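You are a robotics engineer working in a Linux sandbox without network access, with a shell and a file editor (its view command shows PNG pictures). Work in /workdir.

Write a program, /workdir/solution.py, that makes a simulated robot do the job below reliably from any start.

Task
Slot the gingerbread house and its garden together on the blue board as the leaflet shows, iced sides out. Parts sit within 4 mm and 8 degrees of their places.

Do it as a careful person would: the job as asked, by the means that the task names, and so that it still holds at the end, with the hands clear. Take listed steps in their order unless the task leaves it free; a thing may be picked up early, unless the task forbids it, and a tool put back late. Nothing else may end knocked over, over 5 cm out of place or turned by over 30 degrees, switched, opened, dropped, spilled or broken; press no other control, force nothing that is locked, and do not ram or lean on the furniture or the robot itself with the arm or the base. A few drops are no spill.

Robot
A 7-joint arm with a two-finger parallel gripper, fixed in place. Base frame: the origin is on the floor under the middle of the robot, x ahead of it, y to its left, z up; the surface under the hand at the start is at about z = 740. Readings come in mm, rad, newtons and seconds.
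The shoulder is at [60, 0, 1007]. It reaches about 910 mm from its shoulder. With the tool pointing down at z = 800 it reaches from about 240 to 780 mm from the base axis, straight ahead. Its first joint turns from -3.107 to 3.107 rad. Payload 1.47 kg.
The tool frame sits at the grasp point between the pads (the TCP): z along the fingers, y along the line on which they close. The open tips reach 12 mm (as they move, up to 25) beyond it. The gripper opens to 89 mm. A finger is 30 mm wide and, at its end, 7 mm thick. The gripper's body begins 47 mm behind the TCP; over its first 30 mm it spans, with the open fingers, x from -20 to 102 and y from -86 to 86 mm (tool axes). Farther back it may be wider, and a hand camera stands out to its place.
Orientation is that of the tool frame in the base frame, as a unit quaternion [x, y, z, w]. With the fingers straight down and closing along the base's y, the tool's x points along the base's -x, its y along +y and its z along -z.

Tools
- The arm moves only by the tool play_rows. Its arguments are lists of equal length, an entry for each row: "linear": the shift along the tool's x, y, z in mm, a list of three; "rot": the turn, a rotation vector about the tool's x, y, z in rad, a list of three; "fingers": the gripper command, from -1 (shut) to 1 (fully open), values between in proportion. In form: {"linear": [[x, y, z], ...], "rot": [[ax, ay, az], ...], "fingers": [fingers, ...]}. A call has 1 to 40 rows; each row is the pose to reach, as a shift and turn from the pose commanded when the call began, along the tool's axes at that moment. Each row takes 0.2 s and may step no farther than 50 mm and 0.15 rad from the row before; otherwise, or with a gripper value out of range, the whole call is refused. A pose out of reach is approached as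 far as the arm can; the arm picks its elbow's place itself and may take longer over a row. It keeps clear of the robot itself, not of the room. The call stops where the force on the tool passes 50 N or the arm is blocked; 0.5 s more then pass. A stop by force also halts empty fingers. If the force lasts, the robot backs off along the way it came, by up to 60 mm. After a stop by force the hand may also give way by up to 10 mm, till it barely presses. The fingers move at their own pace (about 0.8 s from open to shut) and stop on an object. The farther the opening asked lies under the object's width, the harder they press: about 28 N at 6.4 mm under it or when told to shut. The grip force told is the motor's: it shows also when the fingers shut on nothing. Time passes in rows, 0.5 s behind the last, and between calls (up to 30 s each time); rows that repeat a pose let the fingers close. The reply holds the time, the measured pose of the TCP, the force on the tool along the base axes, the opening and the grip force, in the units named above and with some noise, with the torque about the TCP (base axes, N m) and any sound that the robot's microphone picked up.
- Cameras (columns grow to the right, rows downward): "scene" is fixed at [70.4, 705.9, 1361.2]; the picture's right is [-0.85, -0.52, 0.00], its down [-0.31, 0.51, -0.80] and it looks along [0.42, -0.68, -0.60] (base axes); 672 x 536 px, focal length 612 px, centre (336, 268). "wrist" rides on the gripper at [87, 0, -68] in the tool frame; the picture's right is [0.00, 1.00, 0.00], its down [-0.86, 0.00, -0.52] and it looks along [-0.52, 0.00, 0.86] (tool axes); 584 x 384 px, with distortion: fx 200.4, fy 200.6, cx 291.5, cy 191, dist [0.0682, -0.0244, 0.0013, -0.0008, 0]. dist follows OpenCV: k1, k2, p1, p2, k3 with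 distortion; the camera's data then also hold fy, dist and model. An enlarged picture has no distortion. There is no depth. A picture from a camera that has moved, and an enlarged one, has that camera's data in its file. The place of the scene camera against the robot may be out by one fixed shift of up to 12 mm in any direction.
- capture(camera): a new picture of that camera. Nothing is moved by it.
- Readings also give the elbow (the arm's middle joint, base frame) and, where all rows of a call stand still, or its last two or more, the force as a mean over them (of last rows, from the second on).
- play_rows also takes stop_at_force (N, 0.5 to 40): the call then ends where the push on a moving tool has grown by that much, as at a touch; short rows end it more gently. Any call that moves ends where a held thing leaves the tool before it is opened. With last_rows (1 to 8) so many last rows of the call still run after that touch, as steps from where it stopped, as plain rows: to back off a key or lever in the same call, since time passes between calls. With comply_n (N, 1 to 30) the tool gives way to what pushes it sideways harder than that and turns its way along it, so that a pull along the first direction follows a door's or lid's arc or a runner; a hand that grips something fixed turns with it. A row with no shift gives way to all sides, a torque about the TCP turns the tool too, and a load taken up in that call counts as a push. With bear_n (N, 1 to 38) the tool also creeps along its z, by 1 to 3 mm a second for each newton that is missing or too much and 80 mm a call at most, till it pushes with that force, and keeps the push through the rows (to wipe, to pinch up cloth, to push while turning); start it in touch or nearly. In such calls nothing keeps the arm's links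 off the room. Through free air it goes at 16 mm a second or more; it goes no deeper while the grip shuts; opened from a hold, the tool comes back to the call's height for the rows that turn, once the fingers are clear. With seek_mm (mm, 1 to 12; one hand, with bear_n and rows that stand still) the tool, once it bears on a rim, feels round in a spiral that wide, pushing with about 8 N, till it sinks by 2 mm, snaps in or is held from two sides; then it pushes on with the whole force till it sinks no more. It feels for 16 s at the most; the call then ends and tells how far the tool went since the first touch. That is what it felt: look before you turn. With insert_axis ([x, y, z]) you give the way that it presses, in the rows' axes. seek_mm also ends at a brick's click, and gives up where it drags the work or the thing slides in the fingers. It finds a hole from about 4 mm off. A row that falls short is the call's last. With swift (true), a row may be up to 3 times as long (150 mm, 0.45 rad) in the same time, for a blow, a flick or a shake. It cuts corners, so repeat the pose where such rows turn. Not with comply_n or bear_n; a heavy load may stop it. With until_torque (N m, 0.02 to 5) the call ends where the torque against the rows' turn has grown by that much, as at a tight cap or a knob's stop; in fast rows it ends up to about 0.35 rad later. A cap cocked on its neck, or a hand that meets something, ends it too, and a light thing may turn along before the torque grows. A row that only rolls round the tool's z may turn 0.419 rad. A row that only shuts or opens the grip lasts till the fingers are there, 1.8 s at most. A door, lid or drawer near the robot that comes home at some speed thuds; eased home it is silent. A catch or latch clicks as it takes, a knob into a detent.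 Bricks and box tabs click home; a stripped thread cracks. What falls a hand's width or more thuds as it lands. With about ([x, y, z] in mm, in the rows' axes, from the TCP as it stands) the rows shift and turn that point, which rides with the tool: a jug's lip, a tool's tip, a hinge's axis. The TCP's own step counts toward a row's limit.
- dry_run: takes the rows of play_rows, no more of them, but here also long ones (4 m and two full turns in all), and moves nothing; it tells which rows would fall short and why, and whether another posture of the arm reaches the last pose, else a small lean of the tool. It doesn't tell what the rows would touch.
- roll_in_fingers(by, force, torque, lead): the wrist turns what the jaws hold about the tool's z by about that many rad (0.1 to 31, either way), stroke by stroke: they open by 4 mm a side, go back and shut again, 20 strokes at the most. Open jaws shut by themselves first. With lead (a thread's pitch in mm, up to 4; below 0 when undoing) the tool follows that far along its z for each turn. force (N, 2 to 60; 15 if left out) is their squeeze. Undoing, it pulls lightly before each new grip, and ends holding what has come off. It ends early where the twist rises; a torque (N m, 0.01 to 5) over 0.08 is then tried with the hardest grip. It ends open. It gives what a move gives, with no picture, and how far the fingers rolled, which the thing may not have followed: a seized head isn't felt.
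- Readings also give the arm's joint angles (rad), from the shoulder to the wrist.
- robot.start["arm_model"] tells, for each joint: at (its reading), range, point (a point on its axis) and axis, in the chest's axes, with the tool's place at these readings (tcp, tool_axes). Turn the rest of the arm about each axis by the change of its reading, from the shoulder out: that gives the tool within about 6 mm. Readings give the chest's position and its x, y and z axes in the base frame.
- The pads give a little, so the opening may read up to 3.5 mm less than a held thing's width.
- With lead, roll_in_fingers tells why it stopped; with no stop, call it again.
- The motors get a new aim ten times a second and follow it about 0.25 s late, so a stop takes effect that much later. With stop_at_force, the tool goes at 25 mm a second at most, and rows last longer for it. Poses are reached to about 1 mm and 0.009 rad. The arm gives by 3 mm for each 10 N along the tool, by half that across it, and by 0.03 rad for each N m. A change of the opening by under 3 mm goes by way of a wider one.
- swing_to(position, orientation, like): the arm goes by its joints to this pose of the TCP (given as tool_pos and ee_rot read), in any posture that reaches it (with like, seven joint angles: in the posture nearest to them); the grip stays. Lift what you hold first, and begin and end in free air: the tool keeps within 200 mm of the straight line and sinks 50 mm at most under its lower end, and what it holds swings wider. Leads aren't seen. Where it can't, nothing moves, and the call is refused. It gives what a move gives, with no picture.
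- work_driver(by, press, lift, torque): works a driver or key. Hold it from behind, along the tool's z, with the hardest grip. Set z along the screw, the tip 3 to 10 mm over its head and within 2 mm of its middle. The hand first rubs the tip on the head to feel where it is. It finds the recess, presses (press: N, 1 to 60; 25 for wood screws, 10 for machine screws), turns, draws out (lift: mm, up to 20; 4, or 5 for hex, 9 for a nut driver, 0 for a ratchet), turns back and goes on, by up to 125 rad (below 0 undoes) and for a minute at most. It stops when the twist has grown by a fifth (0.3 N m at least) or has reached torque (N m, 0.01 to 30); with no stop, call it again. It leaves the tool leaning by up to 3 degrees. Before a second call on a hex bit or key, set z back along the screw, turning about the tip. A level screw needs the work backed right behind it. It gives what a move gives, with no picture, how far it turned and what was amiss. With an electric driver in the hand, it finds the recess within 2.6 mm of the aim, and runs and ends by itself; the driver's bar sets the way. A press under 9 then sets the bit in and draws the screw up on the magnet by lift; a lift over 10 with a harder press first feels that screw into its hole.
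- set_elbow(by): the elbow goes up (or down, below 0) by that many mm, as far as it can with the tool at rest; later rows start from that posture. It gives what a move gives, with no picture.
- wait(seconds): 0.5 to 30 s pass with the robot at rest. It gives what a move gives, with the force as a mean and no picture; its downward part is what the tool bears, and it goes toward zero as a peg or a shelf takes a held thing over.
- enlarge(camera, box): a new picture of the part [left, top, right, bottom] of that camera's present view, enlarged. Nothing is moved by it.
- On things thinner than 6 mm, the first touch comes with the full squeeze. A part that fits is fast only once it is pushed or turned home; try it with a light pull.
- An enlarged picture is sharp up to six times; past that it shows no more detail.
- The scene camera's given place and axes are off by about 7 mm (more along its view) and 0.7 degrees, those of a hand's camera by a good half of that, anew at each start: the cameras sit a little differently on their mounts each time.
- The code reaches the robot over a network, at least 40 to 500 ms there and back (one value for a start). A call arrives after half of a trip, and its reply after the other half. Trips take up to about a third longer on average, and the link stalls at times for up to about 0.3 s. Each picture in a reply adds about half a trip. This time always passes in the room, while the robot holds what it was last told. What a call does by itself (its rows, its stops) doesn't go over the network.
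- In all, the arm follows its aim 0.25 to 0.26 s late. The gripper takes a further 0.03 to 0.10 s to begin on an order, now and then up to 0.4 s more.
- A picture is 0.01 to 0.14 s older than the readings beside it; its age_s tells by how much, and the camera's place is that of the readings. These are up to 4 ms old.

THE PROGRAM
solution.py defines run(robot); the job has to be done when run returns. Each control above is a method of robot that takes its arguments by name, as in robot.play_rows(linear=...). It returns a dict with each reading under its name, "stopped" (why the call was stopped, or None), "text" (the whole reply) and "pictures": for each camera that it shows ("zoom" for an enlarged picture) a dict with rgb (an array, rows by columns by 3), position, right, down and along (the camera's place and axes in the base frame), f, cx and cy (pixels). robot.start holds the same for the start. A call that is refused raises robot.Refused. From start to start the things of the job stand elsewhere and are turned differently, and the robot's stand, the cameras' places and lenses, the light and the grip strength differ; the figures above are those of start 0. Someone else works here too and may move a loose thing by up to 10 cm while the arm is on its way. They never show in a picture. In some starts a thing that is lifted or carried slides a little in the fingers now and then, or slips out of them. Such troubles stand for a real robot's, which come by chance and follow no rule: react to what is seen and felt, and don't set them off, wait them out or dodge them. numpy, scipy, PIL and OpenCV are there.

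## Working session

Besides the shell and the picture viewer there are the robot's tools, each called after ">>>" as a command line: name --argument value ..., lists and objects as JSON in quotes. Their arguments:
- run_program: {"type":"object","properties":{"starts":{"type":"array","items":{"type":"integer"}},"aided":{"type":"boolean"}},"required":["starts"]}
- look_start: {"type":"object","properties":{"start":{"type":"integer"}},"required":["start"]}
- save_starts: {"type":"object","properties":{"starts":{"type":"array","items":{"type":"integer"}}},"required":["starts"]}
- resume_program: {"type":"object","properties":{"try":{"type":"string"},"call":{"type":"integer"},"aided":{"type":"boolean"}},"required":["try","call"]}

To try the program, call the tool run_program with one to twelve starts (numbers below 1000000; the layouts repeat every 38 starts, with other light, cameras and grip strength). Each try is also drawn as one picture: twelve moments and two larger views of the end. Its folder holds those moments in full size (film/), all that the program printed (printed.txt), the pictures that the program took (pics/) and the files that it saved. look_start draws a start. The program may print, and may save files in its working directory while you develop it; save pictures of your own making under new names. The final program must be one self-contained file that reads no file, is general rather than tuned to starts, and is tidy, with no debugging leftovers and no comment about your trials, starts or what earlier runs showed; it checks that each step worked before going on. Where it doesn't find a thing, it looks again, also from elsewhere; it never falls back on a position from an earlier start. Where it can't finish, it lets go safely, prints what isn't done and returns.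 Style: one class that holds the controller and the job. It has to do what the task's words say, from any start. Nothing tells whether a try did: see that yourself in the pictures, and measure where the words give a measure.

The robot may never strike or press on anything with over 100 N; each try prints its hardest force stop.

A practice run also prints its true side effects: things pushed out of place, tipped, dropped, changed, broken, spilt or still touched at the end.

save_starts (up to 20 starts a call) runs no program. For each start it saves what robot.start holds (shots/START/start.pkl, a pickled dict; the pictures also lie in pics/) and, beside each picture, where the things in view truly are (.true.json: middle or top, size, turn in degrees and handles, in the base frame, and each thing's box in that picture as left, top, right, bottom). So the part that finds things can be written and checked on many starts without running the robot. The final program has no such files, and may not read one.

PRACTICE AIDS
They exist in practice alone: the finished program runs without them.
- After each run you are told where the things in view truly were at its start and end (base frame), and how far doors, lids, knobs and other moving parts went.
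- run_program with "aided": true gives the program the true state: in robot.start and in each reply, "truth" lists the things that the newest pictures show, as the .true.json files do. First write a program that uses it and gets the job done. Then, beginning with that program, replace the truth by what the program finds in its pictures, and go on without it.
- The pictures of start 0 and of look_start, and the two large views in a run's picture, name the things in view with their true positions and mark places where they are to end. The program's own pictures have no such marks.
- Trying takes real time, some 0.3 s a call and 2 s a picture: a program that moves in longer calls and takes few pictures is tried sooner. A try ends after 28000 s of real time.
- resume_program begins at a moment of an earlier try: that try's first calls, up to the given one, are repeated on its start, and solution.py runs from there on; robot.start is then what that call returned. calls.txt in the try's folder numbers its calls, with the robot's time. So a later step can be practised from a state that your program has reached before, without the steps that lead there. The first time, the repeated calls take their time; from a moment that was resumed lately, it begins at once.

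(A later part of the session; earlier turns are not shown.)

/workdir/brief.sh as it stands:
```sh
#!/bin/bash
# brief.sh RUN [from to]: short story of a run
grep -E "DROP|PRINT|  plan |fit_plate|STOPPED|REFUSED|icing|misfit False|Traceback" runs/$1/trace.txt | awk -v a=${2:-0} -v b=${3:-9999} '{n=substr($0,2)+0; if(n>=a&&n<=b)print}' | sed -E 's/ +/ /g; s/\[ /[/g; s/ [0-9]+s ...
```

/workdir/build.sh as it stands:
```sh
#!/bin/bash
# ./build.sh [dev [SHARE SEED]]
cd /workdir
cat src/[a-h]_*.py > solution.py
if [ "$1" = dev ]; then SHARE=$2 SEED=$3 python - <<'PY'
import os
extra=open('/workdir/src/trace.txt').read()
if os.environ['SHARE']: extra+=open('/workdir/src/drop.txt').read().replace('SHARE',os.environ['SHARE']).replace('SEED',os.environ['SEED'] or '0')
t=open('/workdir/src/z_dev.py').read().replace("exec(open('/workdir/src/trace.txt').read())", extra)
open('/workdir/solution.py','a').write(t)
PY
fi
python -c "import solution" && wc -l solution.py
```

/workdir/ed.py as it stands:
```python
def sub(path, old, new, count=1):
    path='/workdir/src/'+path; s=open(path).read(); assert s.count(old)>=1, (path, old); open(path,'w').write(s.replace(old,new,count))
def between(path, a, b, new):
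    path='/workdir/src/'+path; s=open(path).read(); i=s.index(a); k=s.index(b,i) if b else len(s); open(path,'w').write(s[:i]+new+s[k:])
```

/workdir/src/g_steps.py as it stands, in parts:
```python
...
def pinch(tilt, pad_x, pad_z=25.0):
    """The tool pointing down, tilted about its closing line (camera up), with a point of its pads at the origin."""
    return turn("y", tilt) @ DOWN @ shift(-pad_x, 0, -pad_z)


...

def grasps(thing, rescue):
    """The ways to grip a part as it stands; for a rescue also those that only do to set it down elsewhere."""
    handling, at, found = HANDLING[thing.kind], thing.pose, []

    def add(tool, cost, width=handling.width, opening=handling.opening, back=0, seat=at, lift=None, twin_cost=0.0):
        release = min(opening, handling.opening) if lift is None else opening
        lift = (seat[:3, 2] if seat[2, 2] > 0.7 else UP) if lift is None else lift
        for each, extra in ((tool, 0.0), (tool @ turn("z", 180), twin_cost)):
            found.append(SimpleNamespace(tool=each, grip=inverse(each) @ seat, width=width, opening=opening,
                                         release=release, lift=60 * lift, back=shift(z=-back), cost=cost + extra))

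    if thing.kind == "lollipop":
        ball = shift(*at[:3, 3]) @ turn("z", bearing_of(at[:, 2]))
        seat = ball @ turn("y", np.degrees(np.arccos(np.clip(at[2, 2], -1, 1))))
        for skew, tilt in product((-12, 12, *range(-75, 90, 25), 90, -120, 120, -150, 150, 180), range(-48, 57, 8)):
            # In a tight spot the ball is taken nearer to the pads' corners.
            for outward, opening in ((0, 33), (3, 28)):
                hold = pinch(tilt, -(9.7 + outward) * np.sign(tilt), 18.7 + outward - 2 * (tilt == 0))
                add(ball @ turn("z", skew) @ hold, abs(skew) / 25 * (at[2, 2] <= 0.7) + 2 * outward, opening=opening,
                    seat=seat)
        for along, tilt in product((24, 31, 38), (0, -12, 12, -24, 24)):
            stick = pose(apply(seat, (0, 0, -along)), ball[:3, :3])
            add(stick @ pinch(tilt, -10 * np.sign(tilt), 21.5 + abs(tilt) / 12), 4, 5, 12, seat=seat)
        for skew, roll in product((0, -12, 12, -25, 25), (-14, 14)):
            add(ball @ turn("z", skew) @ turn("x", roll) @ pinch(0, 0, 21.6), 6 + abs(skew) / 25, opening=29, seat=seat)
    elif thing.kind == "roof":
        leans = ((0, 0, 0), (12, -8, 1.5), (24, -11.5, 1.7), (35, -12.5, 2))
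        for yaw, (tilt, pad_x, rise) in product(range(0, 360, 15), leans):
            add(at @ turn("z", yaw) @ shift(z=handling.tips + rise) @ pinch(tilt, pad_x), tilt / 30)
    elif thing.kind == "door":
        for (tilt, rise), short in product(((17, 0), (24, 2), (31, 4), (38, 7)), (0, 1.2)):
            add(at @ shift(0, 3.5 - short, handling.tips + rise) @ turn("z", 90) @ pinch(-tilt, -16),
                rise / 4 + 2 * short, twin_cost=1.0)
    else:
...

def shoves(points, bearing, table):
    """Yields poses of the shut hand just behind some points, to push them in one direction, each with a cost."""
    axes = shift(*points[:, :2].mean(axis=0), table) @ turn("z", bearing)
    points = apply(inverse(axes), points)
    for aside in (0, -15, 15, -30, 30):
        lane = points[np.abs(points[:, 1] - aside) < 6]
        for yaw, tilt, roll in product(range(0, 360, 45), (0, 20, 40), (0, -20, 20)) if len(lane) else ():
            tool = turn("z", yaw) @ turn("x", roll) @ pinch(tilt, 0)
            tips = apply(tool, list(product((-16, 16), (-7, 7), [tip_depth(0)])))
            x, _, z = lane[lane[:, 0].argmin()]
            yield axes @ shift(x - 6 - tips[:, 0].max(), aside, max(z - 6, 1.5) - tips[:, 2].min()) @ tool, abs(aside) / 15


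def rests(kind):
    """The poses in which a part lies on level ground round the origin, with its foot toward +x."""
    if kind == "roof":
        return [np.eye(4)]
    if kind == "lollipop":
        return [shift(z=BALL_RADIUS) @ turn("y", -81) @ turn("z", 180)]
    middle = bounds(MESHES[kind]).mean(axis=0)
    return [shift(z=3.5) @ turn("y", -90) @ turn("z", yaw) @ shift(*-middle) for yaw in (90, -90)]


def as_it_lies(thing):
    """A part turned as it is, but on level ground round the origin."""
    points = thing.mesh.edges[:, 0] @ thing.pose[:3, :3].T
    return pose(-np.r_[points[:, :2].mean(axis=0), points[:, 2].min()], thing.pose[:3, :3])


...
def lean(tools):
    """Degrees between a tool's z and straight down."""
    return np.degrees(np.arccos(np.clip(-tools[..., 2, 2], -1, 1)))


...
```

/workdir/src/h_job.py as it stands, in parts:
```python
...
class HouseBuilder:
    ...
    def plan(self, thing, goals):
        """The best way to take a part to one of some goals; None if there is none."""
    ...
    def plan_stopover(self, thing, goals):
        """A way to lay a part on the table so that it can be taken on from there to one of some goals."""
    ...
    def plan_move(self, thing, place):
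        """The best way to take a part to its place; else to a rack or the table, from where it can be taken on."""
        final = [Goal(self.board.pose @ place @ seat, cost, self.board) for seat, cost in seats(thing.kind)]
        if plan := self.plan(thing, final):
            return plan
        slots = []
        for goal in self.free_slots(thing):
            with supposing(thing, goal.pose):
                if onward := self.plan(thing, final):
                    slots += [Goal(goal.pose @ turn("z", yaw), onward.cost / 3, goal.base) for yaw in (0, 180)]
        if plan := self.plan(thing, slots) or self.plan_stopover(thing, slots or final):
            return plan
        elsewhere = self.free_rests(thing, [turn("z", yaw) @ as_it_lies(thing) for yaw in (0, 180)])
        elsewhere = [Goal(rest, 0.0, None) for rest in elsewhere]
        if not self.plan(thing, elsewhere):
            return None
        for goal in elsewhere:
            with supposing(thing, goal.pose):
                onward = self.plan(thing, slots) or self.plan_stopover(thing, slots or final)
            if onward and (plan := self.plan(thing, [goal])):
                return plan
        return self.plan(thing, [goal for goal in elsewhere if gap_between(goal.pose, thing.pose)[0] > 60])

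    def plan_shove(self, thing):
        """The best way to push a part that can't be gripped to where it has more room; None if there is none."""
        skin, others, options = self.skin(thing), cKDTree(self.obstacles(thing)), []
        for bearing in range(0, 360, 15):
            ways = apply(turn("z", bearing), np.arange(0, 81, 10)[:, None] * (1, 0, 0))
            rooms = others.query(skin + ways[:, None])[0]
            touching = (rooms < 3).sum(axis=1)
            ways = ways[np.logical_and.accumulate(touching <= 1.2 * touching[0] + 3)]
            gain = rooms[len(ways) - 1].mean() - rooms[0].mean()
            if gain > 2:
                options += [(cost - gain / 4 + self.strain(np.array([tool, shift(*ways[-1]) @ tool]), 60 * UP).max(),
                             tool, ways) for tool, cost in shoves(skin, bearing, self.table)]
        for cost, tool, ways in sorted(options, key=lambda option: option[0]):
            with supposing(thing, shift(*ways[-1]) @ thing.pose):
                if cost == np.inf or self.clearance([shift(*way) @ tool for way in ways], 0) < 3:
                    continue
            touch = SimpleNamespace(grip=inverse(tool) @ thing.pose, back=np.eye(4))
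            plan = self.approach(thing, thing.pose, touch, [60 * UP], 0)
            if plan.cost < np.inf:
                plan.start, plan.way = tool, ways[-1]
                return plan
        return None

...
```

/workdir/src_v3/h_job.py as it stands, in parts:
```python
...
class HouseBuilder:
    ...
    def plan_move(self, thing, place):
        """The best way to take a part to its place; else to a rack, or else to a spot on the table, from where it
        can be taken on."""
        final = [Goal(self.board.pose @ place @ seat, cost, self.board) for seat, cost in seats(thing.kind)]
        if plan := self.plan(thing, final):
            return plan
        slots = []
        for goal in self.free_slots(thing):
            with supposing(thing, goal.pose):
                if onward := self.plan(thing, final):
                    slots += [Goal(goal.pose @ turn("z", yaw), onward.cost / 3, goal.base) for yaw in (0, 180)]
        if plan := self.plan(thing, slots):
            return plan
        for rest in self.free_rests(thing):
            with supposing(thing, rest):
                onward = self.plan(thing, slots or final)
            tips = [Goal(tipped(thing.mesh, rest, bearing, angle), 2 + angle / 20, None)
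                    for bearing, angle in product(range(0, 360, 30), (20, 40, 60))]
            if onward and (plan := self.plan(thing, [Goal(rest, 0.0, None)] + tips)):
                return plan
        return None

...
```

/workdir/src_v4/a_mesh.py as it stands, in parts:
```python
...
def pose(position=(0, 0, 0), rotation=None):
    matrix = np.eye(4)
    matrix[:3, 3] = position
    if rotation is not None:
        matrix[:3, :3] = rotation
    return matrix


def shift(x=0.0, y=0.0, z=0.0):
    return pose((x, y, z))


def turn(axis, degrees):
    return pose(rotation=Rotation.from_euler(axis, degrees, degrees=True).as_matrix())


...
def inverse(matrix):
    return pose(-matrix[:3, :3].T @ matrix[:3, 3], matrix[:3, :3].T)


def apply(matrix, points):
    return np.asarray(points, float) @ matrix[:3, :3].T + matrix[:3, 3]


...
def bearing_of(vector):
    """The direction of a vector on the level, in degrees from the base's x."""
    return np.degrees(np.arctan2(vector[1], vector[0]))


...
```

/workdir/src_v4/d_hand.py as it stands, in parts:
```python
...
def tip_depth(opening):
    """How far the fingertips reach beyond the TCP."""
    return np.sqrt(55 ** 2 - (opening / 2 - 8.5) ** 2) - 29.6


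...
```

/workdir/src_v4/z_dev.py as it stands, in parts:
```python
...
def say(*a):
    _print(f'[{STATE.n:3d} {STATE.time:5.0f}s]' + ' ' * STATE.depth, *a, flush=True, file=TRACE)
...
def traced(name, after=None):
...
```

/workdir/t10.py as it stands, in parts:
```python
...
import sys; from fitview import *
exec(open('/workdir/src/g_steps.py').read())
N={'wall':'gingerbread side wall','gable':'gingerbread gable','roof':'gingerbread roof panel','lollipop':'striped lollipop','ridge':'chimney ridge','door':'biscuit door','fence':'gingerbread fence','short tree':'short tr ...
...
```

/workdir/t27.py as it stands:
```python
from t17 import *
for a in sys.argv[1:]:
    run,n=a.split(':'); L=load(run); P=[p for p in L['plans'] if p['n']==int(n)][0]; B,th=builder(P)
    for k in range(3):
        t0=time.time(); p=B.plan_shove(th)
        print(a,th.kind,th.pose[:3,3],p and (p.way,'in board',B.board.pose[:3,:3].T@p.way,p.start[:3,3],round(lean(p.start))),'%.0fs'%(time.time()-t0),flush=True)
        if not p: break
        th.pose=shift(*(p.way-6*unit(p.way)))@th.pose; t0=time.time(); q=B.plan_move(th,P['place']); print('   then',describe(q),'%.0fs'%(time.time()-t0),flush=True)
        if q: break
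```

```bash
cd /workdir; python - <<'E'
from ed import *
sub('h_job.py','''        if plan := self.plan(thing, slots) or self.plan_stopover(thing, slots or final):
            return plan
        elsewhere''','''        if plan := self.plan(thing, slots):
            return plan
        elsewhere''')
sub('h_job.py','''        if not self.plan(thing, elsewhere):
            return None
''','''        if not self.plan(thing, elsewhere):
            return None
        if plan := self.plan_stopover(thing, slots or final):
            return plan
''')
sub('h_job.py','''            if gain > 2:
''','''            if len(ways) > 2:
''')
E
cat >> src/trace.txt <<'E'
traced('plan_shove', lambda s, p, *a: say('  plan shove', p and (p.way, p.start[:3, 3], lean(p.start))))
traced('shove')
E
python t27.py 031_start26:521 030_start21:468; python t17.py 031_start29 648; python t17.py 031_start26 521; cat t5.py
```

```text
031_start26:521 lollipop [ 459.6 -132.5  761.1] None 32s
030_start21:468 roof [705.4  87.8 765.8] (array([-20.7,  77.3,   0. ]), 'in board', array([ -0.9, -80. ,   0. ]), array([724.6,   7.9, 781.4]), 0) 1s
   then 16.8 to [ 374. -346.] w 7 open 17 at [52. 51.  3.] lean 64 30 6s
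648 roof 11.0 to [494.  59.] w 75.79459949149354 open 87 at [  2. -36.  -8.] lean 22 22 50s
521 lollipop None 4s
import glob, pickle, time, sys, json
exec(''.join(open(f).read() for f in sorted(glob.glob('/workdir/src/[a-h]_*.py'))))
np.set_printoptions(precision=1, suppress=True, linewidth=200)
NAMES={'house board':'board','gingerbread side wall':'wall','gingerbread gable':'gable','gingerbread roof panel':'roof','striped lollipop':'lollipop','chimney ridge':'ridge','biscuit door':'door','gingerbread fence':'fence','short tree half':'short tree','tall tree half':'tall tree'}
def layout(s):
    T={}
    for f in glob.glob(f'shots/{s}/pics/*.true.json'):
        d=json.load(open(f)); d=d if isinstance(d,list) else d.get('things',d)
        for x in d: T[(x['name'],tuple(x['centre']))]=x
    things=[]
    for x in T.values():
        k=NAMES.get(x['name']); c=x['centre']; R=turn('z',x['yaw'])
        if x['name']=='biscuit rack': k='wall rack' if x['size'][2]<24 else 'garden rack'
        if k is None: continue
        if k=='lollipop': P=shift(*c)@R@turn('x',x['tilt'])@shift(z=22.5)
        else: P=shift(c[0],c[1],{'board':752,'roof':740}.get(k,750))@R
        things.append(make_thing(k,P))
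    for rk in SLOTS:
        if not any(t.kind==rk for t in things):
            for kind,x,y,_ in SLOTS[rk][::-1]:
                c=[t for t in things if t.kind==kind]
                if len(c)==sum(q[0]==kind for q in SLOTS[rk]):
                    t=max(c,key=lambda t:t.pose[:3,3]@t.pose[:3,1]); things.append(make_thing(rk,t.pose@shift(-x,-y))); break
    racks=[t for t in things if t.kind in SLOTS]
    things=[t for t in things if t.kind in ('board','roof','lollipop',*SLOTS)]+[p for r in racks for p in rack_parts(r)]
    return things
if __name__=='__main__':
  for s in map(int,sys.argv[1:]):
    start=pickle.load(open(f'shots/{s}/start.pkl','rb'))
    B=HouseBuilder(SimpleNamespace(start=start)); B.things=layout(s); B.board=[t for t in B.things if t.kind=='board'][0]
    B.ground=np.array([p for t in B.things for p in apply(t.pose,t.mesh.edges[:,0])[:,:2].tolist()])
    out=[]; done=[]; t0=time.time()
    for kind,place in STEPS:
        c=[t for t in B.things if t.kind==kind and not any(t is d for d in done)]
        if not c: out.append(kind[:4]+':?'); continue
        P=B.board.pose@place; th=c[0]
        t1=time.time(); p=B.plan_move(th,place); tag=''
        if p and p.base is not B.board: tag='STOP%s'%(p.goal[:2,3].round())
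        if tag or not p or p.cost>4: out.append(kind[:4]+tag+(':%.1f(%d,%d)'%(p.cost,lean(p.pick.hover),lean(p.put.hover)) if p else ':NONE%s%s'%(th.pose[:3,3].round(),th.pose[:3,2]))+'%.0fs'%(time.time()-t1))
        th.pose=P; done.append(th)
    print(s,B.board.pose[:2,3],round(bearing_of(B.board.pose[:,0])),' '.join(out),'%.0fs'%(time.time()-t0),flush=True)
```

```bash
cd /workdir; ./build.sh dev; (python t5.py $(seq 0 37) > f1.txt 2>&1 &)
```

```text
2048 solution.py
```

>>> run_program --starts '[30,31,32,33,34,35,36,37]' --aided true

```text
start 30: the program ran to its end; ended at 2723 s after 1524 calls; force stops 0; side effects: none; picture: runs/032_start30/film.png
truly, at the start (base frame, mm): house board middle [460.0, -26.0, 754.0], turned -166.0 degrees; gingerbread side wall middle [437.0, 220.0, 784.0], turned -85.0 degrees; gingerbread gable middle [554.0, 230.0, 800.0], turned -85.0 degrees; gingerbread roof panel middle [566.0, 411.0, 753.0], turned -93.0 degrees; striped lollipop middle [613.0, -206.0, 754.0], turned 31.0 degrees; gingerbread side wall middle [494.0, 225.0, 784.0], turned -85.0 degrees; gingerbread gable middle [614.0, 235.0, 800.0], turned -85.0 degrees; gingerbread roof panel middle [519.0, -473.0, 753.0], turned 123.0 degrees; striped lollipop middle [726.0, -375.0, 748.0], turned 167.0 degrees; chimney ridge middle [519.0, -295.0, 784.0], turned -90.0 degrees; biscuit door middle [462.0, -242.0, 775.0], turned -90.0 degrees; gingerbread fence middle [462.0, -325.0, 770.0], turned -90.0 degrees; short tree half middle [579.0, -255.0, 780.0], turned -90.0 degrees; tall tree half middle [579.0, -335.0, 792.0], turned -90.0 degrees; biscuit rack middle [527.0, 227.0, 751.0], turned -85.0 degrees
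truly, at the end (base frame, mm): house board middle [460.0, -26.0, 754.0], turned -166.0 degrees; gingerbread gable middle [485.0, -2.0, 802.0], turned -166.0 degrees; gingerbread roof panel middle [539.0, -30.0, 840.0], turned -166.0 degrees; striped lollipop middle [510.0, 57.0, 786.0], turned -62.0 degrees; gingerbread gable middle [504.0, -80.0, 802.0], turned 14.0 degrees; gingerbread roof panel middle [450.0, -52.0, 840.0], turned 14.0 degrees; striped lollipop middle [780.0, -515.0, 748.0], turned 55.0 degrees; chimney ridge middle [494.0, -42.0, 866.0], turned -76.0 degrees; short tree half middle [386.0, -81.0, 782.0], turned 14.0 degrees; tall tree half middle [386.0, -81.0, 794.0], turned -76.0 degrees; biscuit rack middle [552.0, -295.0, 753.0], turned -90.0 degrees
[419] Part 12: no lollipop can be reached
[562] Part 12: no lollipop can be reached
[723] Part 12: no lollipop can be reached
[861] Part 12: no lollipop can be reached
[1008] Part 12: no lollipop can be reached
[1180] Part 12: no lollipop can be reached
[1352] Part 12: no lollipop can be reached
[1524] Part 12: no lollipop can be reached
[1524] Not in place: lollipop, fence

start 31: the program ran to its end; ended at 801 s after 417 calls; force stops 0; side effects: none; picture: runs/032_start31/film.png
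truly, at the start (base frame, mm): house board middle [479.0, -116.0, 754.0], turned 163.0 degrees; gingerbread side wall middle [386.0, 135.0, 784.0], turned -94.0 degrees; gingerbread gable middle [503.0, 126.0, 800.0], turned -94.0 degrees; gingerbread roof panel middle [491.0, 335.0, 753.0], turned -178.0 degrees; striped lollipop middle [695.0, -132.0, 748.0], turned -69.0 degrees; gingerbread side wall middle [443.0, 131.0, 784.0], turned -94.0 degrees; gingerbread gable middle [564.0, 122.0, 800.0], turned -94.0 degrees; gingerbread roof panel middle [516.0, -554.0, 753.0], turned -142.0 degrees; striped lollipop middle [404.0, -473.0, 748.0], turned -145.0 degrees; chimney ridge middle [471.0, -362.0, 784.0], turned -82.0 degrees; biscuit door middle [407.0, -318.0, 775.0], turned -82.0 degrees; gingerbread fence middle [419.0, -400.0, 770.0], turned -82.0 degrees; short tree half middle [524.0, -313.0, 780.0], turned -82.0 degrees; tall tree half middle [536.0, -392.0, 792.0], turned -82.0 degrees; biscuit rack middle [503.0, -357.0, 753.0], turned -82.0 degrees
truly, at the end (base frame, mm): house board middle [479.0, -116.0, 754.0], turned 163.0 degrees; gingerbread side wall middle [539.0, -157.0, 786.0], turned 73.0 degrees; gingerbread gable middle [512.0, -107.0, 802.0], turned 163.0 degrees; gingerbread roof panel middle [456.0, -131.0, 840.0], turned -18.0 degrees; striped lollipop middle [493.0, -50.0, 786.0], turned -49.0 degrees; gingerbread side wall middle [462.0, -133.0, 786.0], turned -108.0 degrees; gingerbread gable middle [488.0, -183.0, 802.0], turned -17.0 degrees; gingerbread roof panel middle [544.0, -159.0, 840.0], turned 162.0 degrees; striped lollipop middle [562.0, -71.0, 786.0], turned -82.0 degrees; chimney ridge middle [500.0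, -145.0, 866.0], turned -108.0 degrees; biscuit door middle [515.0, -99.0, 777.0], turned 163.0 degrees; gingerbread fence middle [425.0, -30.0, 772.0], turned 163.0 degrees; short tree half middle [386.0, -124.0, 782.0], turned 163.0 degrees; tall tree half middle [387.0, -125.0, 794.0], turned -107.0 degrees; leaflet middle [857.0, -35.0, 873.0], turned -85.0 degrees; biscuit rack middle [476.0, 128.0, 751.0], turned -94.0 degrees
[417] The house and its garden stand.

start 32: the program ran to its end; ended at 1927 s after 1223 calls; force stops 0; side effects: gh lolly1 on the floor; picture: runs/032_start32/film.png
truly, at the start (base frame, mm): house board middle [405.0, -11.0, 754.0], turned 10.0 degrees; gingerbread side wall middle [364.0, 220.0, 784.0], turned -77.0 degrees; gingerbread gable middle [478.0, 246.0, 800.0], turned -77.0 degrees; gingerbread roof panel middle [477.0, 452.0, 753.0], turned 127.0 degrees; striped lollipop middle [658.0, 38.0, 748.0], turned 127.0 degrees; gingerbread side wall middle [420.0, 233.0, 784.0], turned -77.0 degrees; gingerbread gable middle [538.0, 260.0, 800.0], turned -77.0 degrees; gingerbread roof panel middle [639.0, -409.0, 753.0], turned -79.0 degrees; striped lollipop middle [419.0, -360.0, 748.0], turned -16.0 degrees; chimney ridge middle [440.0, -236.0, 784.0], turned -91.0 degrees; biscuit door middle [383.0, -182.0, 775.0], turned -91.0 degrees; gingerbread fence middle [382.0, -265.0, 770.0], turned -91.0 degrees; short tree half middle [500.0, -197.0, 780.0], turned -91.0 degrees; tall tree half middle [499.0, -277.0, 792.0], turned -91.0 degrees; biscuit rack middle [452.0, 240.0, 751.0], turned -77.0 degrees
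truly, at the end (base frame, mm): house board middle [405.0, -11.0, 754.0], turned 10.0 degrees; gingerbread side wall middle [333.0, -2.0, 786.0], turned -80.0 degrees; gingerbread gable middle [379.0, -34.0, 802.0], turned 10.0 degrees; gingerbread roof panel middle [327.0, -1.0, 840.0], turned -170.0 degrees; gingerbread side wall middle [411.0, 12.0, 786.0], turned 100.0 degrees; gingerbread gable middle [366.0, 45.0, 802.0], turned -170.0 degrees; gingerbread roof panel middle [418.0, 15.0, 840.0], turned 10.0 degrees; chimney ridge middle [373.0, 6.0, 866.0], turned 100.0 degrees; short tree half middle [484.0, 38.0, 782.0], turned -170.0 degrees; tall tree half middle [484.0, 38.0, 794.0], turned 100.0 degrees; biscuit rack middle [452.0, 240.0, 751.0], turned -77.0 degrees
[662] Part 12: no lollipop can be reached
[820] Part 12: no lollipop can be reached
[955] Part 12: no lollipop can be reached
[1063] Part 12: no lollipop can be reached
[1104] Part 12: the lollipop can't be found
[1141] Part 12: the lollipop can't be found
[1179] Part 12: the lollipop can't be found
[1223] Part 12: the lollipop can't be found
[1223] Not in place: lollipop, fence

start 33: the program ran to its end; ended at 978 s after 488 calls; force stops 0; side effects: none; picture: runs/032_start33/film.png
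truly, at the start (base frame, mm): house board middle [548.0, -31.0, 754.0], turned -179.0 degrees; gingerbread side wall middle [372.0, 233.0, 784.0], turned -104.0 degrees; gingerbread gable middle [485.0, 206.0, 800.0], turned -104.0 degrees; gingerbread roof panel middle [669.0, 344.0, 753.0], turned 140.0 degrees; striped lollipop middle [659.0, -170.0, 748.0], turned -118.0 degrees; gingerbread side wall middle [427.0, 220.0, 784.0], turned -104.0 degrees; gingerbread gable middle [545.0, 191.0, 800.0], turned -104.0 degrees; gingerbread roof panel middle [551.0, -522.0, 753.0], turned -161.0 degrees; striped lollipop middle [366.0, -276.0, 748.0], turned -76.0 degrees; chimney ridge middle [544.0, -298.0, 784.0], turned -86.0 degrees; biscuit door middle [483.0, -249.0, 775.0], turned -86.0 degrees; gingerbread fence middle [489.0, -332.0, 770.0], turned -86.0 degrees; short tree half middle [601.0, -254.0, 780.0], turned -86.0 degrees; tall tree half middle [606.0, -334.0, 792.0], turned -86.0 degrees; biscuit rack middle [577.0, -296.0, 753.0], turned -86.0 degrees
truly, at the end (base frame, mm): house board middle [548.0, -31.0, 754.0], turned -179.0 degrees; gingerbread side wall middle [618.0, -51.0, 786.0], turned 91.0 degrees; gingerbread gable middle [577.0, -12.0, 802.0], turned -179.0 degrees; gingerbread roof panel middle [624.0, -52.0, 840.0], turned -179.0 degrees; striped lollipop middle [539.0, 38.0, 786.0], turned 106.0 degrees; gingerbread side wall middle [538.0, -52.0, 786.0], turned -89.0 degrees; gingerbread gable middle [579.0, -92.0, 802.0], turned 1.0 degrees; gingerbread roof panel middle [532.0, -52.0, 840.0], turned 1.0 degrees; striped lollipop middle [613.0, 38.0, 786.0], turned 30.0 degrees; chimney ridge middle [578.0, -52.0,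 866.0], turned -90.0 degrees; biscuit door middle [577.0, -4.0, 777.0], turned -179.0 degrees; gingerbread fence middle [470.0, 34.0, 772.0], turned -179.0 degrees; short tree half middle [462.0, -66.0, 782.0], turned 1.0 degrees; tall tree half middle [461.0, -66.0, 794.0], turned -89.0 degrees; leaflet middle [833.0, -7.0, 873.0], turned -82.0 degrees; biscuit rack middle [459.0, 212.0, 751.0], turned -104.0 degrees
[62] Part 2: the wall slipped out of the fingers
[488] The house and its garden stand.

start 34: the program ran to its end; ended at 1569 s after 826 calls; force stops 0; side effects: none; picture: runs/032_start34/film.png
truly, at the start (base frame, mm): house board middle [568.0, 36.0, 754.0], turned 176.0 degrees; gingerbread side wall middle [552.0, 239.0, 784.0], turned -92.0 degrees; gingerbread gable middle [669.0, 235.0, 800.0], turned -92.0 degrees; gingerbread roof panel middle [533.0, 432.0, 753.0], turned -66.0 degrees; striped lollipop middle [468.0, -239.0, 748.0], turned 180.0 degrees; gingerbread side wall middle [609.0, 237.0, 784.0], turned -92.0 degrees; gingerbread gable middle [730.0, 233.0, 800.0], turned -92.0 degrees; gingerbread roof panel middle [403.0, -345.0, 753.0], turned -70.0 degrees; striped lollipop middle [756.0, -65.0, 748.0], turned 142.0 degrees; chimney ridge middle [627.0, -206.0, 784.0], turned -93.0 degrees; biscuit door middle [573.0, -150.0, 775.0], turned -93.0 degrees; gingerbread fence middle [568.0, -233.0, 770.0], turned -93.0 degrees; short tree half middle [689.0, -170.0, 780.0], turned -93.0 degrees; tall tree half middle [685.0, -250.0, 792.0], turned -93.0 degrees; biscuit rack middle [642.0, 236.0, 751.0], turned -92.0 degrees
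truly, at the end (base frame, mm): house board middle [568.0, 36.0, 754.0], turned 176.0 degrees; gingerbread side wall middle [637.0, 9.0, 786.0], turned 86.0 degrees; gingerbread gable middle [599.0, 51.0, 802.0], turned 176.0 degrees; gingerbread roof panel middle [642.0, 8.0, 840.0], turned 176.0 degrees; striped lollipop middle [639.0, 101.0, 786.0], turned -17.0 degrees; gingerbread side wall middle [557.0, 14.0, 786.0], turned -94.0 degrees; gingerbread gable middle [594.0, -29.0, 802.0], turned -4.0 degrees; gingerbread roof panel middle [550.0, 14.0, 840.0], turned 176.0 degrees; striped lollipop middle [565.0, 104.0, 786.0], turned -134.0 degrees; chimney ridge middle [596.0, 12.0, 866.0], turned -94.0 degrees; biscuit door middle [600.0, 59.0, 777.0], turned 177.0 degrees; gingerbread fence middle [497.0, 106.0, 772.0], turned 176.0 degrees; short tree half middle [480.0, 6.0, 782.0], turned 176.0 degrees; tall tree half middle [479.0, 6.0, 794.0], turned -94.0 degrees; biscuit rack middle [660.0, -208.0, 753.0], turned -93.0 degrees; biscuit rack middle [642.0, 236.0, 751.0], turned -92.0 degrees
[236] Part 8: the roof slipped out of the fingers
[305] Part 8: the roof slipped out of the fingers
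[565] Part 12: no lollipop can be reached
[658] Part 12: no lollipop can be reached
[825] The house and its garden stand.

start 35: the program ran to its end; ended at 735 s after 416 calls; force stops 0; side effects: none; picture: runs/032_start35/film.png
truly, at the start (base frame, mm): house board middle [499.0, 52.0, 754.0], turned 91.0 degrees; gingerbread side wall middle [492.0, 296.0, 784.0], turned -86.0 degrees; gingerbread gable middle [609.0, 303.0, 800.0], turned -86.0 degrees; gingerbread roof panel middle [438.0, 472.0, 753.0], turned 134.0 degrees; striped lollipop middle [720.0, -295.0, 748.0], turned -98.0 degrees; gingerbread side wall middle [549.0, 299.0, 784.0], turned -86.0 degrees; gingerbread gable middle [670.0, 307.0, 800.0], turned -86.0 degrees; gingerbread roof panel middle [670.0, -403.0, 753.0], turned 55.0 degrees; striped lollipop middle [513.0, -199.0, 748.0], turned 165.0 degrees; chimney ridge middle [611.0, -190.0, 784.0], turned -92.0 degrees; biscuit door middle [556.0, -135.0, 775.0], turned -92.0 degrees; gingerbread fence middle [553.0, -218.0, 770.0], turned -92.0 degrees; short tree half middle [672.0, -152.0, 780.0], turned -92.0 degrees; tall tree half middle [670.0, -232.0, 792.0], turned -92.0 degrees; biscuit rack middle [644.0, -191.0, 753.0], turned -92.0 degrees
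truly, at the end (base frame, mm): house board middle [499.0, 52.0, 754.0], turned 91.0 degrees; gingerbread side wall middle [479.0, -18.0, 786.0], turned 0.0 degrees; gingerbread gable middle [519.0, 23.0, 802.0], turned 90.0 degrees; gingerbread roof panel middle [478.0, 69.0, 840.0], turned 90.0 degrees; striped lollipop middle [566.0, 58.0, 786.0], turned -119.0 degrees; gingerbread side wall middle [478.0, 62.0, 786.0], turned -180.0 degrees; gingerbread gable middle [439.0, 22.0, 802.0], turned -90.0 degrees; gingerbread roof panel middle [479.0, -23.0, 840.0], turned -90.0 degrees; striped lollipop middle [568.0, -14.0, 786.0], turned -132.0 degrees; chimney ridge middle [478.0, 23.0, 866.0], turned -180.0 degrees; biscuit door middle [527.0, 22.0, 777.0], turned 90.0 degrees; gingerbread fence middle [565.0, 128.0, 772.0], turned 90.0 degrees; short tree half middle [464.0, 138.0, 782.0], turned -89.0 degrees; tall tree half middle [464.0, 139.0, 794.0], turned -179.0 degrees; biscuit rack middle [644.0, -191.0, 753.0], turned -92.0 degrees; leaflet middle [872.0, 172.0, 873.0], turned -90.0 degrees
[416] The house and its garden stand.

start 36: the program ran to its end; ended at 851 s after 459 calls; force stops 0; side effects: none; picture: runs/032_start36/film.png
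truly, at the start (base frame, mm): house board middle [544.0, 23.0, 754.0], turned 167.0 degrees; gingerbread side wall middle [443.0, 251.0, 784.0], turned -91.0 degrees; gingerbread gable middle [560.0, 249.0, 800.0], turned -91.0 degrees; gingerbread roof panel middle [573.0, 475.0, 753.0], turned -31.0 degrees; striped lollipop middle [451.0, -130.0, 748.0], turned -81.0 degrees; gingerbread side wall middle [500.0, 250.0, 784.0], turned -91.0 degrees; gingerbread gable middle [621.0, 248.0, 800.0], turned -91.0 degrees; gingerbread roof panel middle [658.0, -463.0, 753.0], turned 51.0 degrees; striped lollipop middle [499.0, -116.0, 748.0], turned 146.0 degrees; chimney ridge middle [597.0, -250.0, 784.0], turned -90.0 degrees; biscuit door middle [540.0, -196.0, 775.0], turned -90.0 degrees; gingerbread fence middle [540.0, -279.0, 770.0], turned -90.0 degrees; short tree half middle [657.0, -210.0, 780.0], turned -90.0 degrees; tall tree half middle [657.0, -290.0, 792.0], turned -90.0 degrees
truly, at the end (base frame, mm): house board middle [544.0, 23.0, 754.0], turned 167.0 degrees; gingerbread side wall middle [607.0, -13.0, 786.0], turned 77.0 degrees; gingerbread gable middle [577.0, 35.0, 802.0], turned 167.0 degrees; gingerbread roof panel middle [613.0, -14.0, 840.0], turned -13.0 degrees; striped lollipop middle [551.0, 89.0, 786.0], turned -27.0 degrees; gingerbread side wall middle [529.0, 4.0, 786.0], turned -102.0 degrees; gingerbread gable middle [559.0, -43.0, 802.0], turned -13.0 degrees; gingerbread roof panel middle [523.0, 7.0, 840.0], turned 167.0 degrees; striped lollipop middle [623.0, 75.0, 786.0], turned 96.0 degrees; chimney ridge middle [568.0, -3.0, 866.0], turned -103.0 degrees; biscuit door middle [578.0, 43.0, 777.0], turned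 166.0 degrees; gingerbread fence middle [485.0, 104.0, 772.0], turned 167.0 degrees; short tree half middle [451.0, 8.0, 782.0], turned -13.0 degrees; tall tree half middle [451.0, 8.0, 794.0], turned -103.0 degrees; leaflet middle [877.0, 98.0, 873.0], turned -79.0 degrees; biscuit rack middle [533.0, 249.0, 751.0], turned -91.0 degrees
[458] The house and its garden stand.

start 37: the program ran to its end; ended at 2652 s after 1527 calls; force stops 0; side effects: none; picture: runs/032_start37/film.png
truly, at the start (base frame, mm): house board middle [611.0, -5.0, 754.0], turned -180.0 degrees; gingerbread side wall middle [558.0, 193.0, 784.0], turned -90.0 degrees; gingerbread gable middle [675.0, 193.0, 800.0], turned -90.0 degrees; gingerbread roof panel middle [630.0, 395.0, 753.0], turned -92.0 degrees; striped lollipop middle [715.0, -297.0, 758.0], turned 105.0 degrees; gingerbread side wall middle [615.0, 193.0, 784.0], turned -90.0 degrees; gingerbread gable middle [736.0, 192.0, 800.0], turned -90.0 degrees; gingerbread roof panel middle [570.0, -522.0, 753.0], turned -73.0 degrees; striped lollipop middle [688.0, -470.0, 748.0], turned -116.0 degrees; chimney ridge middle [585.0, -286.0, 784.0], turned -73.0 degrees; biscuit door middle [516.0, -252.0, 775.0], turned -73.0 degrees; gingerbread fence middle [539.0, -332.0, 770.0], turned -73.0 degrees; short tree half middle [632.0, -231.0, 780.0], turned -73.0 degrees; tall tree half middle [654.0, -308.0, 792.0], turned -73.0 degrees; biscuit rack middle [648.0, 193.0, 751.0], turned -90.0 degrees
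truly, at the end (base frame, mm): house board middle [611.0, -5.0, 754.0], turned -180.0 degrees; gingerbread gable middle [640.0, 14.0, 802.0], turned -179.0 degrees; gingerbread roof panel middle [687.0, -26.0, 840.0], turned -179.0 degrees; striped lollipop middle [708.0, -566.0, 748.0], turned 22.0 degrees; gingerbread gable middle [641.0, -66.0, 802.0], turned 0.0 degrees; gingerbread roof panel middle [595.0, -26.0, 840.0], turned -180.0 degrees; striped lollipop middle [676.0, 64.0, 786.0], turned 1.0 degrees; chimney ridge middle [641.0, -26.0, 866.0], turned -89.0 degrees; gingerbread fence middle [540.0, -332.0, 770.0], turned -73.0 degrees; short tree half middle [525.0, -40.0, 782.0], turned 0.0 degrees; tall tree half middle [526.0, -40.0, 794.0], turned -90.0 degrees; biscuit rack middle [617.0, -277.0, 753.0], turned -73.0 degrees
[192] Part 6: the ridge doesn't sit in its place
[458] Part 12: no lollipop can be reached
[572] Part 12: no lollipop can be reached
[688] Part 12: no lollipop can be reached
[835] Part 12: no lollipop can be reached
[1005] Part 12: no lollipop can be reached
[1168] Part 12: no lollipop can be reached
[1343] Part 12: no lollipop can be reached
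[1527] Part 12: no lollipop can be reached
[1527] Not in place: lollipop, fence
```

```bash
cd /workdir; cat f1.txt; for s in 30 32 34 37; do echo == $s; grep -n "do_step 11" runs/032_start$s/trace.txt | head -1; ./brief.sh 032_start$s 330 600 | head -24; done
```

```text
0 [583.  97.] -90 door:4.8(23,23)1s loll:4.3(39,41)1s 5s
1 [530.   8.] -99 door:4.8(23,23)1s loll:NONE[ 675. -404.  752.][ 0.4 -0.9  0.2]0s loll:4.2(39,40)1s 6s
2 [476. -26.] -15 door:4.7(24,24)1s loll:4.1(39,40)1s 5s
3 [528. -48.] 17 door:4.4(23,23)1s 4s
4 [540. -50.] -90 door:4.7(23,23)1s loll:4.3(32,49)0s loll:4.2(23,57)1s 6s
5 [477. -43.] 13 door:4.6(23,23)1s loll:NONE[ 637. -267.  752.][-0.3 -0.9  0.2]3s loll:5.4(32,49)2s 9s
6 [414. -79.] 15 door:4.5(23,23)1s loll:5.9(39,42)2s 12s
7 [513. -26.] -4 door:4.7(24,24)1s 6s
8 [460.  22.] -14 door:4.5(24,24)1s loll:NONE[ 662. -175.  752.][ 0.8  0.5 -0. ]7s 11s
9 [376. -54.] 4 door:4.5(23,23)2s loll:4.2(31,49)1s loll:NONE[ 732. -310.  752.][0.6 0.7 0.2]7s 25s
10 [510. -60.] -23 door:4.4(23,23)3s loll:5.1(48,45)4s 20s
11 [441.  -4.] -21 door:4.6(23,24)1s loll:4.2(48,32)2s 22s
12 [542. -14.] -95 door:4.6(23,23)1s loll:NONE[749. -33. 752.][0.5 0.9 0.2]19s loll:NONE[ 731. -365.  752.][ 0.6 -0.8 -0.1]1s 27s
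13 [525. -89.] -98 door:5.3(23,23)1s loll:NONE[ 749. -422.  752.][ 0.9 -0.4  0.2]1s loll:4.2(39,40)1s 6s
14 [622.  58.] 2 gabl:5.7(13,0)0s door:5.7(24,24)1s loll:6.9(31,49)2s 8s
15 [500. -58.] -98 door:4.6(23,23)1s loll:4.8(40,42)2s 8s
16 [588.   4.] -87 door:4.4(23,24)1s loll:NONE[ 775. -269.  752.][ 0.3 -0.9  0.2]0s loll:NONE[790. -62. 752.][ 0.5 -0.9  0.2]3s 8s
17 [409. -14.] -19 door:4.8(23,23)1s 11s
18 [512.   8.] -5 door:4.7(23,23)1s loll:NONE[ 649. -214.  762.][0.1 1.  0.2]11s 16s
19 [507. -27.] -165 door:4.6(23,23)1s loll:4.2(48,44)0s 5s
20 [424.  -2.] 29 door:4.4(23,23)1s 12s
21 [527.  58.] -164 door:4.8(23,23)1s 5s
22 [466.  90.] -5 door:4.6(23,23)1s loll:NONE[ 637. -342.  752.][ 0.8 -0.5  0.2]1s 6s
23 [491.   8.] -83 door:5.1(23,23)1s loll:NONE[ 731. -323.  752.][ 0.4 -0.9  0.2]0s 5s
24 [468. -43.] 174 door:4.5(23,23)1s loll:NONE[ 629. -365.  752.][ 1.  -0.   0.2]7s 12s
25 [550.   0.] 93 door:4.4(23,24)1s loll:5.1(40,31)2s loll:NONE[749. -77. 752.][1.  0.2 0.2]2s 9s
26 [489. -85.] -2 door:4.6(23,24)1s loll:4.9(48,34)1s 15s
27 [559.  67.] 158 door:4.3(24,24)1s 7s
28 [ 536. -114.] -91 door:4.7(23,23)2s loll:4.8(48,44)1s 10s
29 [734.  -5.] -92 gabl:9.6(3,7)0s door:4.6(23,24)1s loll:NONE[ 831. -359.  752.][1.  0.1 0.2]2s 8s
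30 [460. -26.] -166 door:4.7(23,23)1s 5s
31 [ 479. -116.] 163 door:4.5(23,23)1s loll:NONE[ 391. -455.  752.][-0.6  0.8  0.2]13s 18s
32 [405. -11.] 10 door:4.7(23,23)1s loll:4.8(23,57)3s loll:NONE[ 413. -381.  752.][-0.3 -0.9  0.2]5s 20s
33 [548. -31.] -179 door:4.6(23,24)1s loll:NONE[ 639. -160.  752.][-0.9  0.5  0.2]5s 10s
34 [568.  36.] 176 door:4.4(23,23)2s loll:NONE[770. -47. 752.][0.6 0.8 0.2]5s 13s
35 [499.  52.] 91 door:4.2(24,24)1s loll:9.1(40,41)5s loll:NONE[ 519. -178.  752.][0.3 1.  0.2]2s 12s
36 [544.  23.] 167 door:4.4(23,23)1s loll:NONE[511. -98. 752.][0.6 0.8 0.2]2s 6s
37 [611.  -5.] -180 door:4.5(23,24)1s loll:NONE[ 736. -291.  762.][1.  0.3 0.2]4s 9s
== 30
424:[348   653s] do_step 11
[354] plan None
[354] plan shove (array([69.28, -40. , 0. ]), array([690.62, -339.89, 775.71]), np.float64(27.990890717782857))
[358] STOPPED: touch; the commanded pose now lies on the row's line, as far along as the tool got | [756.5, -377.3, 776.5] [-0.6, -0.3, 0.0] 0.0
[372] plan None
[372] plan shove (array([56.57, -56.57, 0. ]), array([738.08, -359.67, 776.6 ]), np.float64(43.95820700261777))
[376] STOPPED: touch; the commanded pose now lies on the row's line, as far along as the tool got | [765.3, -385.9, 781.3] [-0.4, -0.9, 0.4] 0.0
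[393] plan None
[393] plan shove (array([56.57, -56.57, 0. ]), array([745.24, -365. , 777.84]), np.float64(43.95820700261777))
[397] STOPPED: touch; the commanded pose now lies on the row's line, as far along as the tool got | [772.7, -391.7, 781.9] [-1.1, 0.4, -0.1] 0.0
[414] plan None
[414] plan shove (array([40. , -69.28, 0. ]), array([759.52, -359.4 , 774.39]), np.float64(43.95820700261777))
[418] STOPPED: touch; the commanded pose now lies on the row's line, as far along as the tool got | [778.1, -387.2, 777.8] [0.6, 0.5, -1.0] 0.1
[419] PRINT Part 12: no lollipop can be reached
[434] plan None
[434] plan shove (array([-0., -80., 0.]), array([780.85, -358.65, 779.24]), np.float64(43.95820700261777))
[475] plan None
[475] plan shove (array([-0., -80., 0.]), array([783.34, -361.09, 778.72]), np.float64(43.95820700261777))
[516] plan None
[516] plan shove (array([-0., -80., 0.]), array([785.86, -363.73, 778.08]), np.float64(43.95820700261777))
[557] plan None
[557] plan shove (array([-0., -80., 0.]), array([787.9 , -366.32, 775.67]), np.float64(43.95820700261777))
[562] PRINT Part 12: no lollipop can be reached
[598] plan None
[598] plan shove (array([-20.71, -77.27, 0. ]), array([780.47, -413.45, 772.04]), np.float64(43.95820700261777))
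== 32
475:[514   872s] do_step 11
[361] plan None
[361] plan shove (array([-0., -80., 0.]), array([443.48, -337.04, 766.7 ]), np.float64(0.0))
[416] plan None
[416] plan shove (array([-0., -80., 0.]), array([420.33, -339.73, 766.7 ]), np.float64(0.0))
[472] plan None
[472] plan shove (array([-0., -80., 0.]), array([446.57, -346.98, 766.7 ]), np.float64(0.0))
[484] plan 4.4 to board w 22.8 open 33 back 0.0 at [-21. 0. 2.] lean 24 56
[520] plan None
[520] plan shove (array([56.57, -56.57, 0. ]), array([427. , -409.74, 771.83]), np.float64(43.95820700261777))
[591] plan None
[591] plan shove (array([-0., -80., 0.]), array([459.38, -418.28, 767.61]), np.float64(20.00000000000001))
[598] STOPPED: touch; the commanded pose now lies on the row's line, as far along as the tool got | [459.3, -449.1, 768.2] [0.2, -0.1, 0.4] 0.0
== 34
532:[500   914s] do_step 11
[335] fit_plate [396. 314. 774.74] sup 0.98 merit 487 truth-fit [0.3 1.1 -0.7]
[341] plan 13.7 to [381. 277.] w 7 open 17 back 0.0 at [49. -0. 4.] lean 61 31
[386] fit_plate [390. 296. 768.74] sup 0.96 merit 567 truth-fit [-0.4 1. -0.2]
[392] plan 1.0 to board w 21 open 33 back 0.0 at [3. -0. 38.] lean 12 23
[419] plan 0.5 to board w 7 open 21 back 0.0 at [2. -0. 52.] lean 10 10
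[446] plan 0.0 to board w 7 open 21 back 0.0 at [-0. 0. 89.] lean 0 0
[476] plan 3.4 to board w 22.8 open 33 back 0.0 at [-19. 0. 8.] lean 40 40
[506] plan None
[506] plan shove (array([20.71, 77.27, 0. ]), array([746.44, -98.93, 770.96]), np.float64(20.00000000000001))
[510] STOPPED: touch; the commanded pose now lies on the row's line, as far along as the tool got | [763.2, -38.9, 770.8] [-0.2, 0.5, -0.3] 0.0
[524] plan None
[524] plan shove (array([20.71, 77.27, 0. ]), array([742.17, -61.1 , 767.88]), np.float64(20.00000000000001))
[528] STOPPED: touch; the commanded pose now lies on the row's line, as far along as the tool got | [747.9, -39.2, 769.8] [0.2, -0.1, 1.4] 0.0
[542] plan None
[542] plan shove (array([20.71, 77.27, 0. ]), array([745.79, -50.4 , 767.88]), np.float64(20.00000000000001))
[546] STOPPED: touch; the commanded pose now lies on the row's line, as far along as the tool got | [750.9, -30.6, 770.2] [1.8, 0.3, 2.8] 0.0
[560] plan None
[560] plan shove (array([20.71, 77.27, 0. ]), array([747.62, -45.48, 767.88]), np.float64(20.00000000000001))
[564] STOPPED: touch; the commanded pose now lies on the row's line, as far along as the tool got | [753.6, -25.0, 769.2] [0.3, 0.6, 1.6] 0.0
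[565] PRINT Part 12: no lollipop can be reached
[578] plan None
[578] plan shove (array([20.71, 77.27, 0. ]), array([750.5 , -34.53, 767.88]), np.float64(20.00000000000001))
[582] STOPPED: touch; the commanded pose now lies on the row's line, as far along as the tool got | [756.9, -14.2, 769.7] [-0.9, 0.3, 1.7] 0.1
[596] plan None
== 37
440:[351   614s] do_step 11
[357] plan None
[357] plan shove (array([20.71, -77.27, 0. ]), array([717.74, -253.66, 785.66]), np.float64(19.999999999999975))
[361] STOPPED: touch; the commanded pose now lies on the row's line, as far along as the tool got | [725.4, -278.0, 790.1] [0.4, 0.0, -0.2] 0.1
[375] plan None
[375] plan shove (array([40. , -69.28, 0. ]), array([719.99, -265.21, 786.08]), np.float64(20.00000000000001))
[414] plan None
[414] plan shove (array([20.71, -77.27, 0. ]), array([721.46, -323.56, 774.14]), np.float64(27.99089071778283))
[453] plan None
[453] plan shove (array([-0., -80., 0.]), array([696.01, -343.12, 772.29]), np.float64(27.990890717782857))
[458] PRINT Part 12: no lollipop can be reached
[492] plan None
[492] plan shove (array([40. , -69.28, 0. ]), array([646.26, -359.91, 771.46]), np.float64(27.990890717782857))
[496] STOPPED: touch; the commanded pose now lies on the row's line, as far along as the tool got | [674.5, -409.5, 775.0] [-1.1, 1.4, 1.3] 0.0
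[531] plan None
[531] plan shove (array([20.71, -77.27, 0. ]), array([678.02, -354.6 , 770.79]), np.float64(19.999999999999975))
[535] STOPPED: touch; the commanded pose now lies on the row's line, as far along as the tool got | [693.2, -407.1, 771.6] [-0.3, 0.1, 1.1] 0.0
[549] plan None
[549] plan shove (array([20.71, -77.27, 0. ]), array([673.96, -381.83, 770.79]), np.float64(19.999999999999975))
[553] STOPPED: touch; the commanded pose now lies on the row's line, as far along as the tool got | [686.8, -425.9, 773.3] [-0.2, 1.4, 1.1] 0.1
[567] plan None
[567] plan shove (array([20.71, -77.27, 0. ]), array([665.4 , -399.89, 772.05]), np.float64(27.99089071778283))
[571] STOPPED: touch; the commanded pose now lies on the row's line, as far along as the tool got | [670.3, -417.5, 770.6] [0.1, -0.6, -0.6] 0.0
[572] PRINT Part 12: no lollipop can be reached
[585] plan None
```

```bash
cd /workdir; python - <<'E'
from ed import *
sub('g_steps.py','''def grasps(thing, rescue):''','''def untwisted(thing):
    """A part's pose; that of a lollipop is spun about its stick, till its y is level."""
    if thing.kind != "lollipop":
        return thing.pose
    tilt = np.degrees(np.arccos(np.clip(thing.pose[2, 2], -1, 1)))
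    return shift(*thing.pose[:3, 3]) @ turn("z", bearing_of(thing.pose[:, 2])) @ turn("y", tilt)


def grasps(thing, rescue):''')
sub('g_steps.py','HANDLING[thing.kind], thing.pose, []','HANDLING[thing.kind], untwisted(thing), []')
between('g_steps.py','''        seat = ball @ turn("y", np.degrees(''','''    elif thing.kind == "roof":''','''        for skew, tilt in product((-12, 12, *range(-75, 90, 25), 90, -120, 120, -150, 150, 180), range(-48, 57, 8)):
            # In a tight spot the ball is taken nearer to the pads' corners.
            for outward, opening in ((0, 33), (3, 28)):
                hold = pinch(tilt, -(9.7 + outward) * np.sign(tilt), 18.7 + outward - 2 * (tilt == 0))
                add(ball @ turn("z", skew) @ hold, abs(skew) / 25 * (at[2, 2] <= 0.7) + 2 * outward, opening=opening)
        # Where the ball lies against something: by the stick, or with one finger higher than the other.
        for along, tilt in product((24, 31, 38), (0, -12, 12, -24, 24)):
            stick = pose(apply(at, (0, 0, -along)), ball[:3, :3])
            add(stick @ pinch(tilt, -10 * np.sign(tilt), 21.5 + abs(tilt) / 12), 4, 5, 12)
        for skew, roll in product((0, -12, 12, -25, 25), (-14, 14)):
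            add(ball @ turn("z", skew) @ turn("x", roll) @ pinch(0, 0, 21.6), 6 + abs(skew) / 25, opening=29)
''')
sub('g_steps.py','''    points = thing.mesh.edges[:, 0] @ thing.pose[:3, :3].T
    return pose(-np.r_[points[:, :2].mean(axis=0), points[:, 2].min()], thing.pose[:3, :3])''','''    rotation = untwisted(thing)[:3, :3]
    points = thing.mesh.edges[:, 0] @ rotation.T
    return pose(-np.r_[points[:, :2].mean(axis=0), points[:, 2].min()], rotation)''')
between('g_steps.py','def shoves(','def rests(','''def shoves(points, bearing, table):
    """Yields poses of the shut hand just behind some points, to push them in one direction, each with a cost."""
    axes = shift(*points[:, :2].mean(axis=0), table) @ turn("z", bearing)
    points = apply(inverse(axes), points)
    for aside, yaw, tilt, roll in product((0, -15, 15, -30, 30), range(0, 360, 45), (0, 20, 40), (0, -20, 20)):
        lane = points[np.abs(points[:, 1] - aside) < 6]
        if len(lane):
            tool = turn("z", yaw) @ turn("x", roll) @ pinch(tilt, 0)
            tips = apply(tool, list(product((-16, 16), (-7, 7), [tip_depth(0)])))
            rear, front = lane[(lane @ (1, 0, -0.2)).argmin()], tips[(tips @ (1, 0, -0.01)).argmax()]
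            start = np.array([rear[0] - 6, aside, max(rear[2] - 4, 2)]) - front
            yield axes @ shift(*start) @ tool, abs(aside) / 15


''')
sub('h_job.py','''            ways = ways[np.logical_and.accumulate(touching <= 1.2 * touching[0] + 3)]
''','''            spots = np.maximum(self.ground.min(axis=0) - (thing.pose[:3, 3] + ways)[:, :2], 0)
            ways = ways[np.logical_and.accumulate(touching <= 1.2 * touching[0] + 3)]
''') if 0 else None
E
sed -n '/def plan_shove/,/return None/p' src/h_job.py
```

```text
    def plan_shove(self, thing):
        """The best way to push a part that can't be gripped to where it has more room; None if there is none."""
        skin, others, options = self.skin(thing), cKDTree(self.obstacles(thing)), []
        for bearing in range(0, 360, 15):
            ways = apply(turn("z", bearing), np.arange(0, 81, 10)[:, None] * (1, 0, 0))
            rooms = others.query(skin + ways[:, None])[0]
            touching = (rooms < 3).sum(axis=1)
            ways = ways[np.logical_and.accumulate(touching <= 1.2 * touching[0] + 3)]
            gain = rooms[len(ways) - 1].mean() - rooms[0].mean()
            if len(ways) > 2:
                options += [(cost - gain / 4 + self.strain(np.array([tool, shift(*ways[-1]) @ tool]), 60 * UP).max(),
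                             tool, ways) for tool, cost in shoves(skin, bearing, self.table)]
        for cost, tool, ways in sorted(options, key=lambda option: option[0]):
            with supposing(thing, shift(*ways[-1]) @ thing.pose):
                if cost == np.inf or self.clearance([shift(*way) @ tool for way in ways], 0) < 3:
                    continue
            touch = SimpleNamespace(grip=inverse(tool) @ thing.pose, back=np.eye(4))
            plan = self.approach(thing, thing.pose, touch, [60 * UP], 0)
            if plan.cost < np.inf:
                plan.start, plan.way = tool, ways[-1]
                return plan
        return None
```

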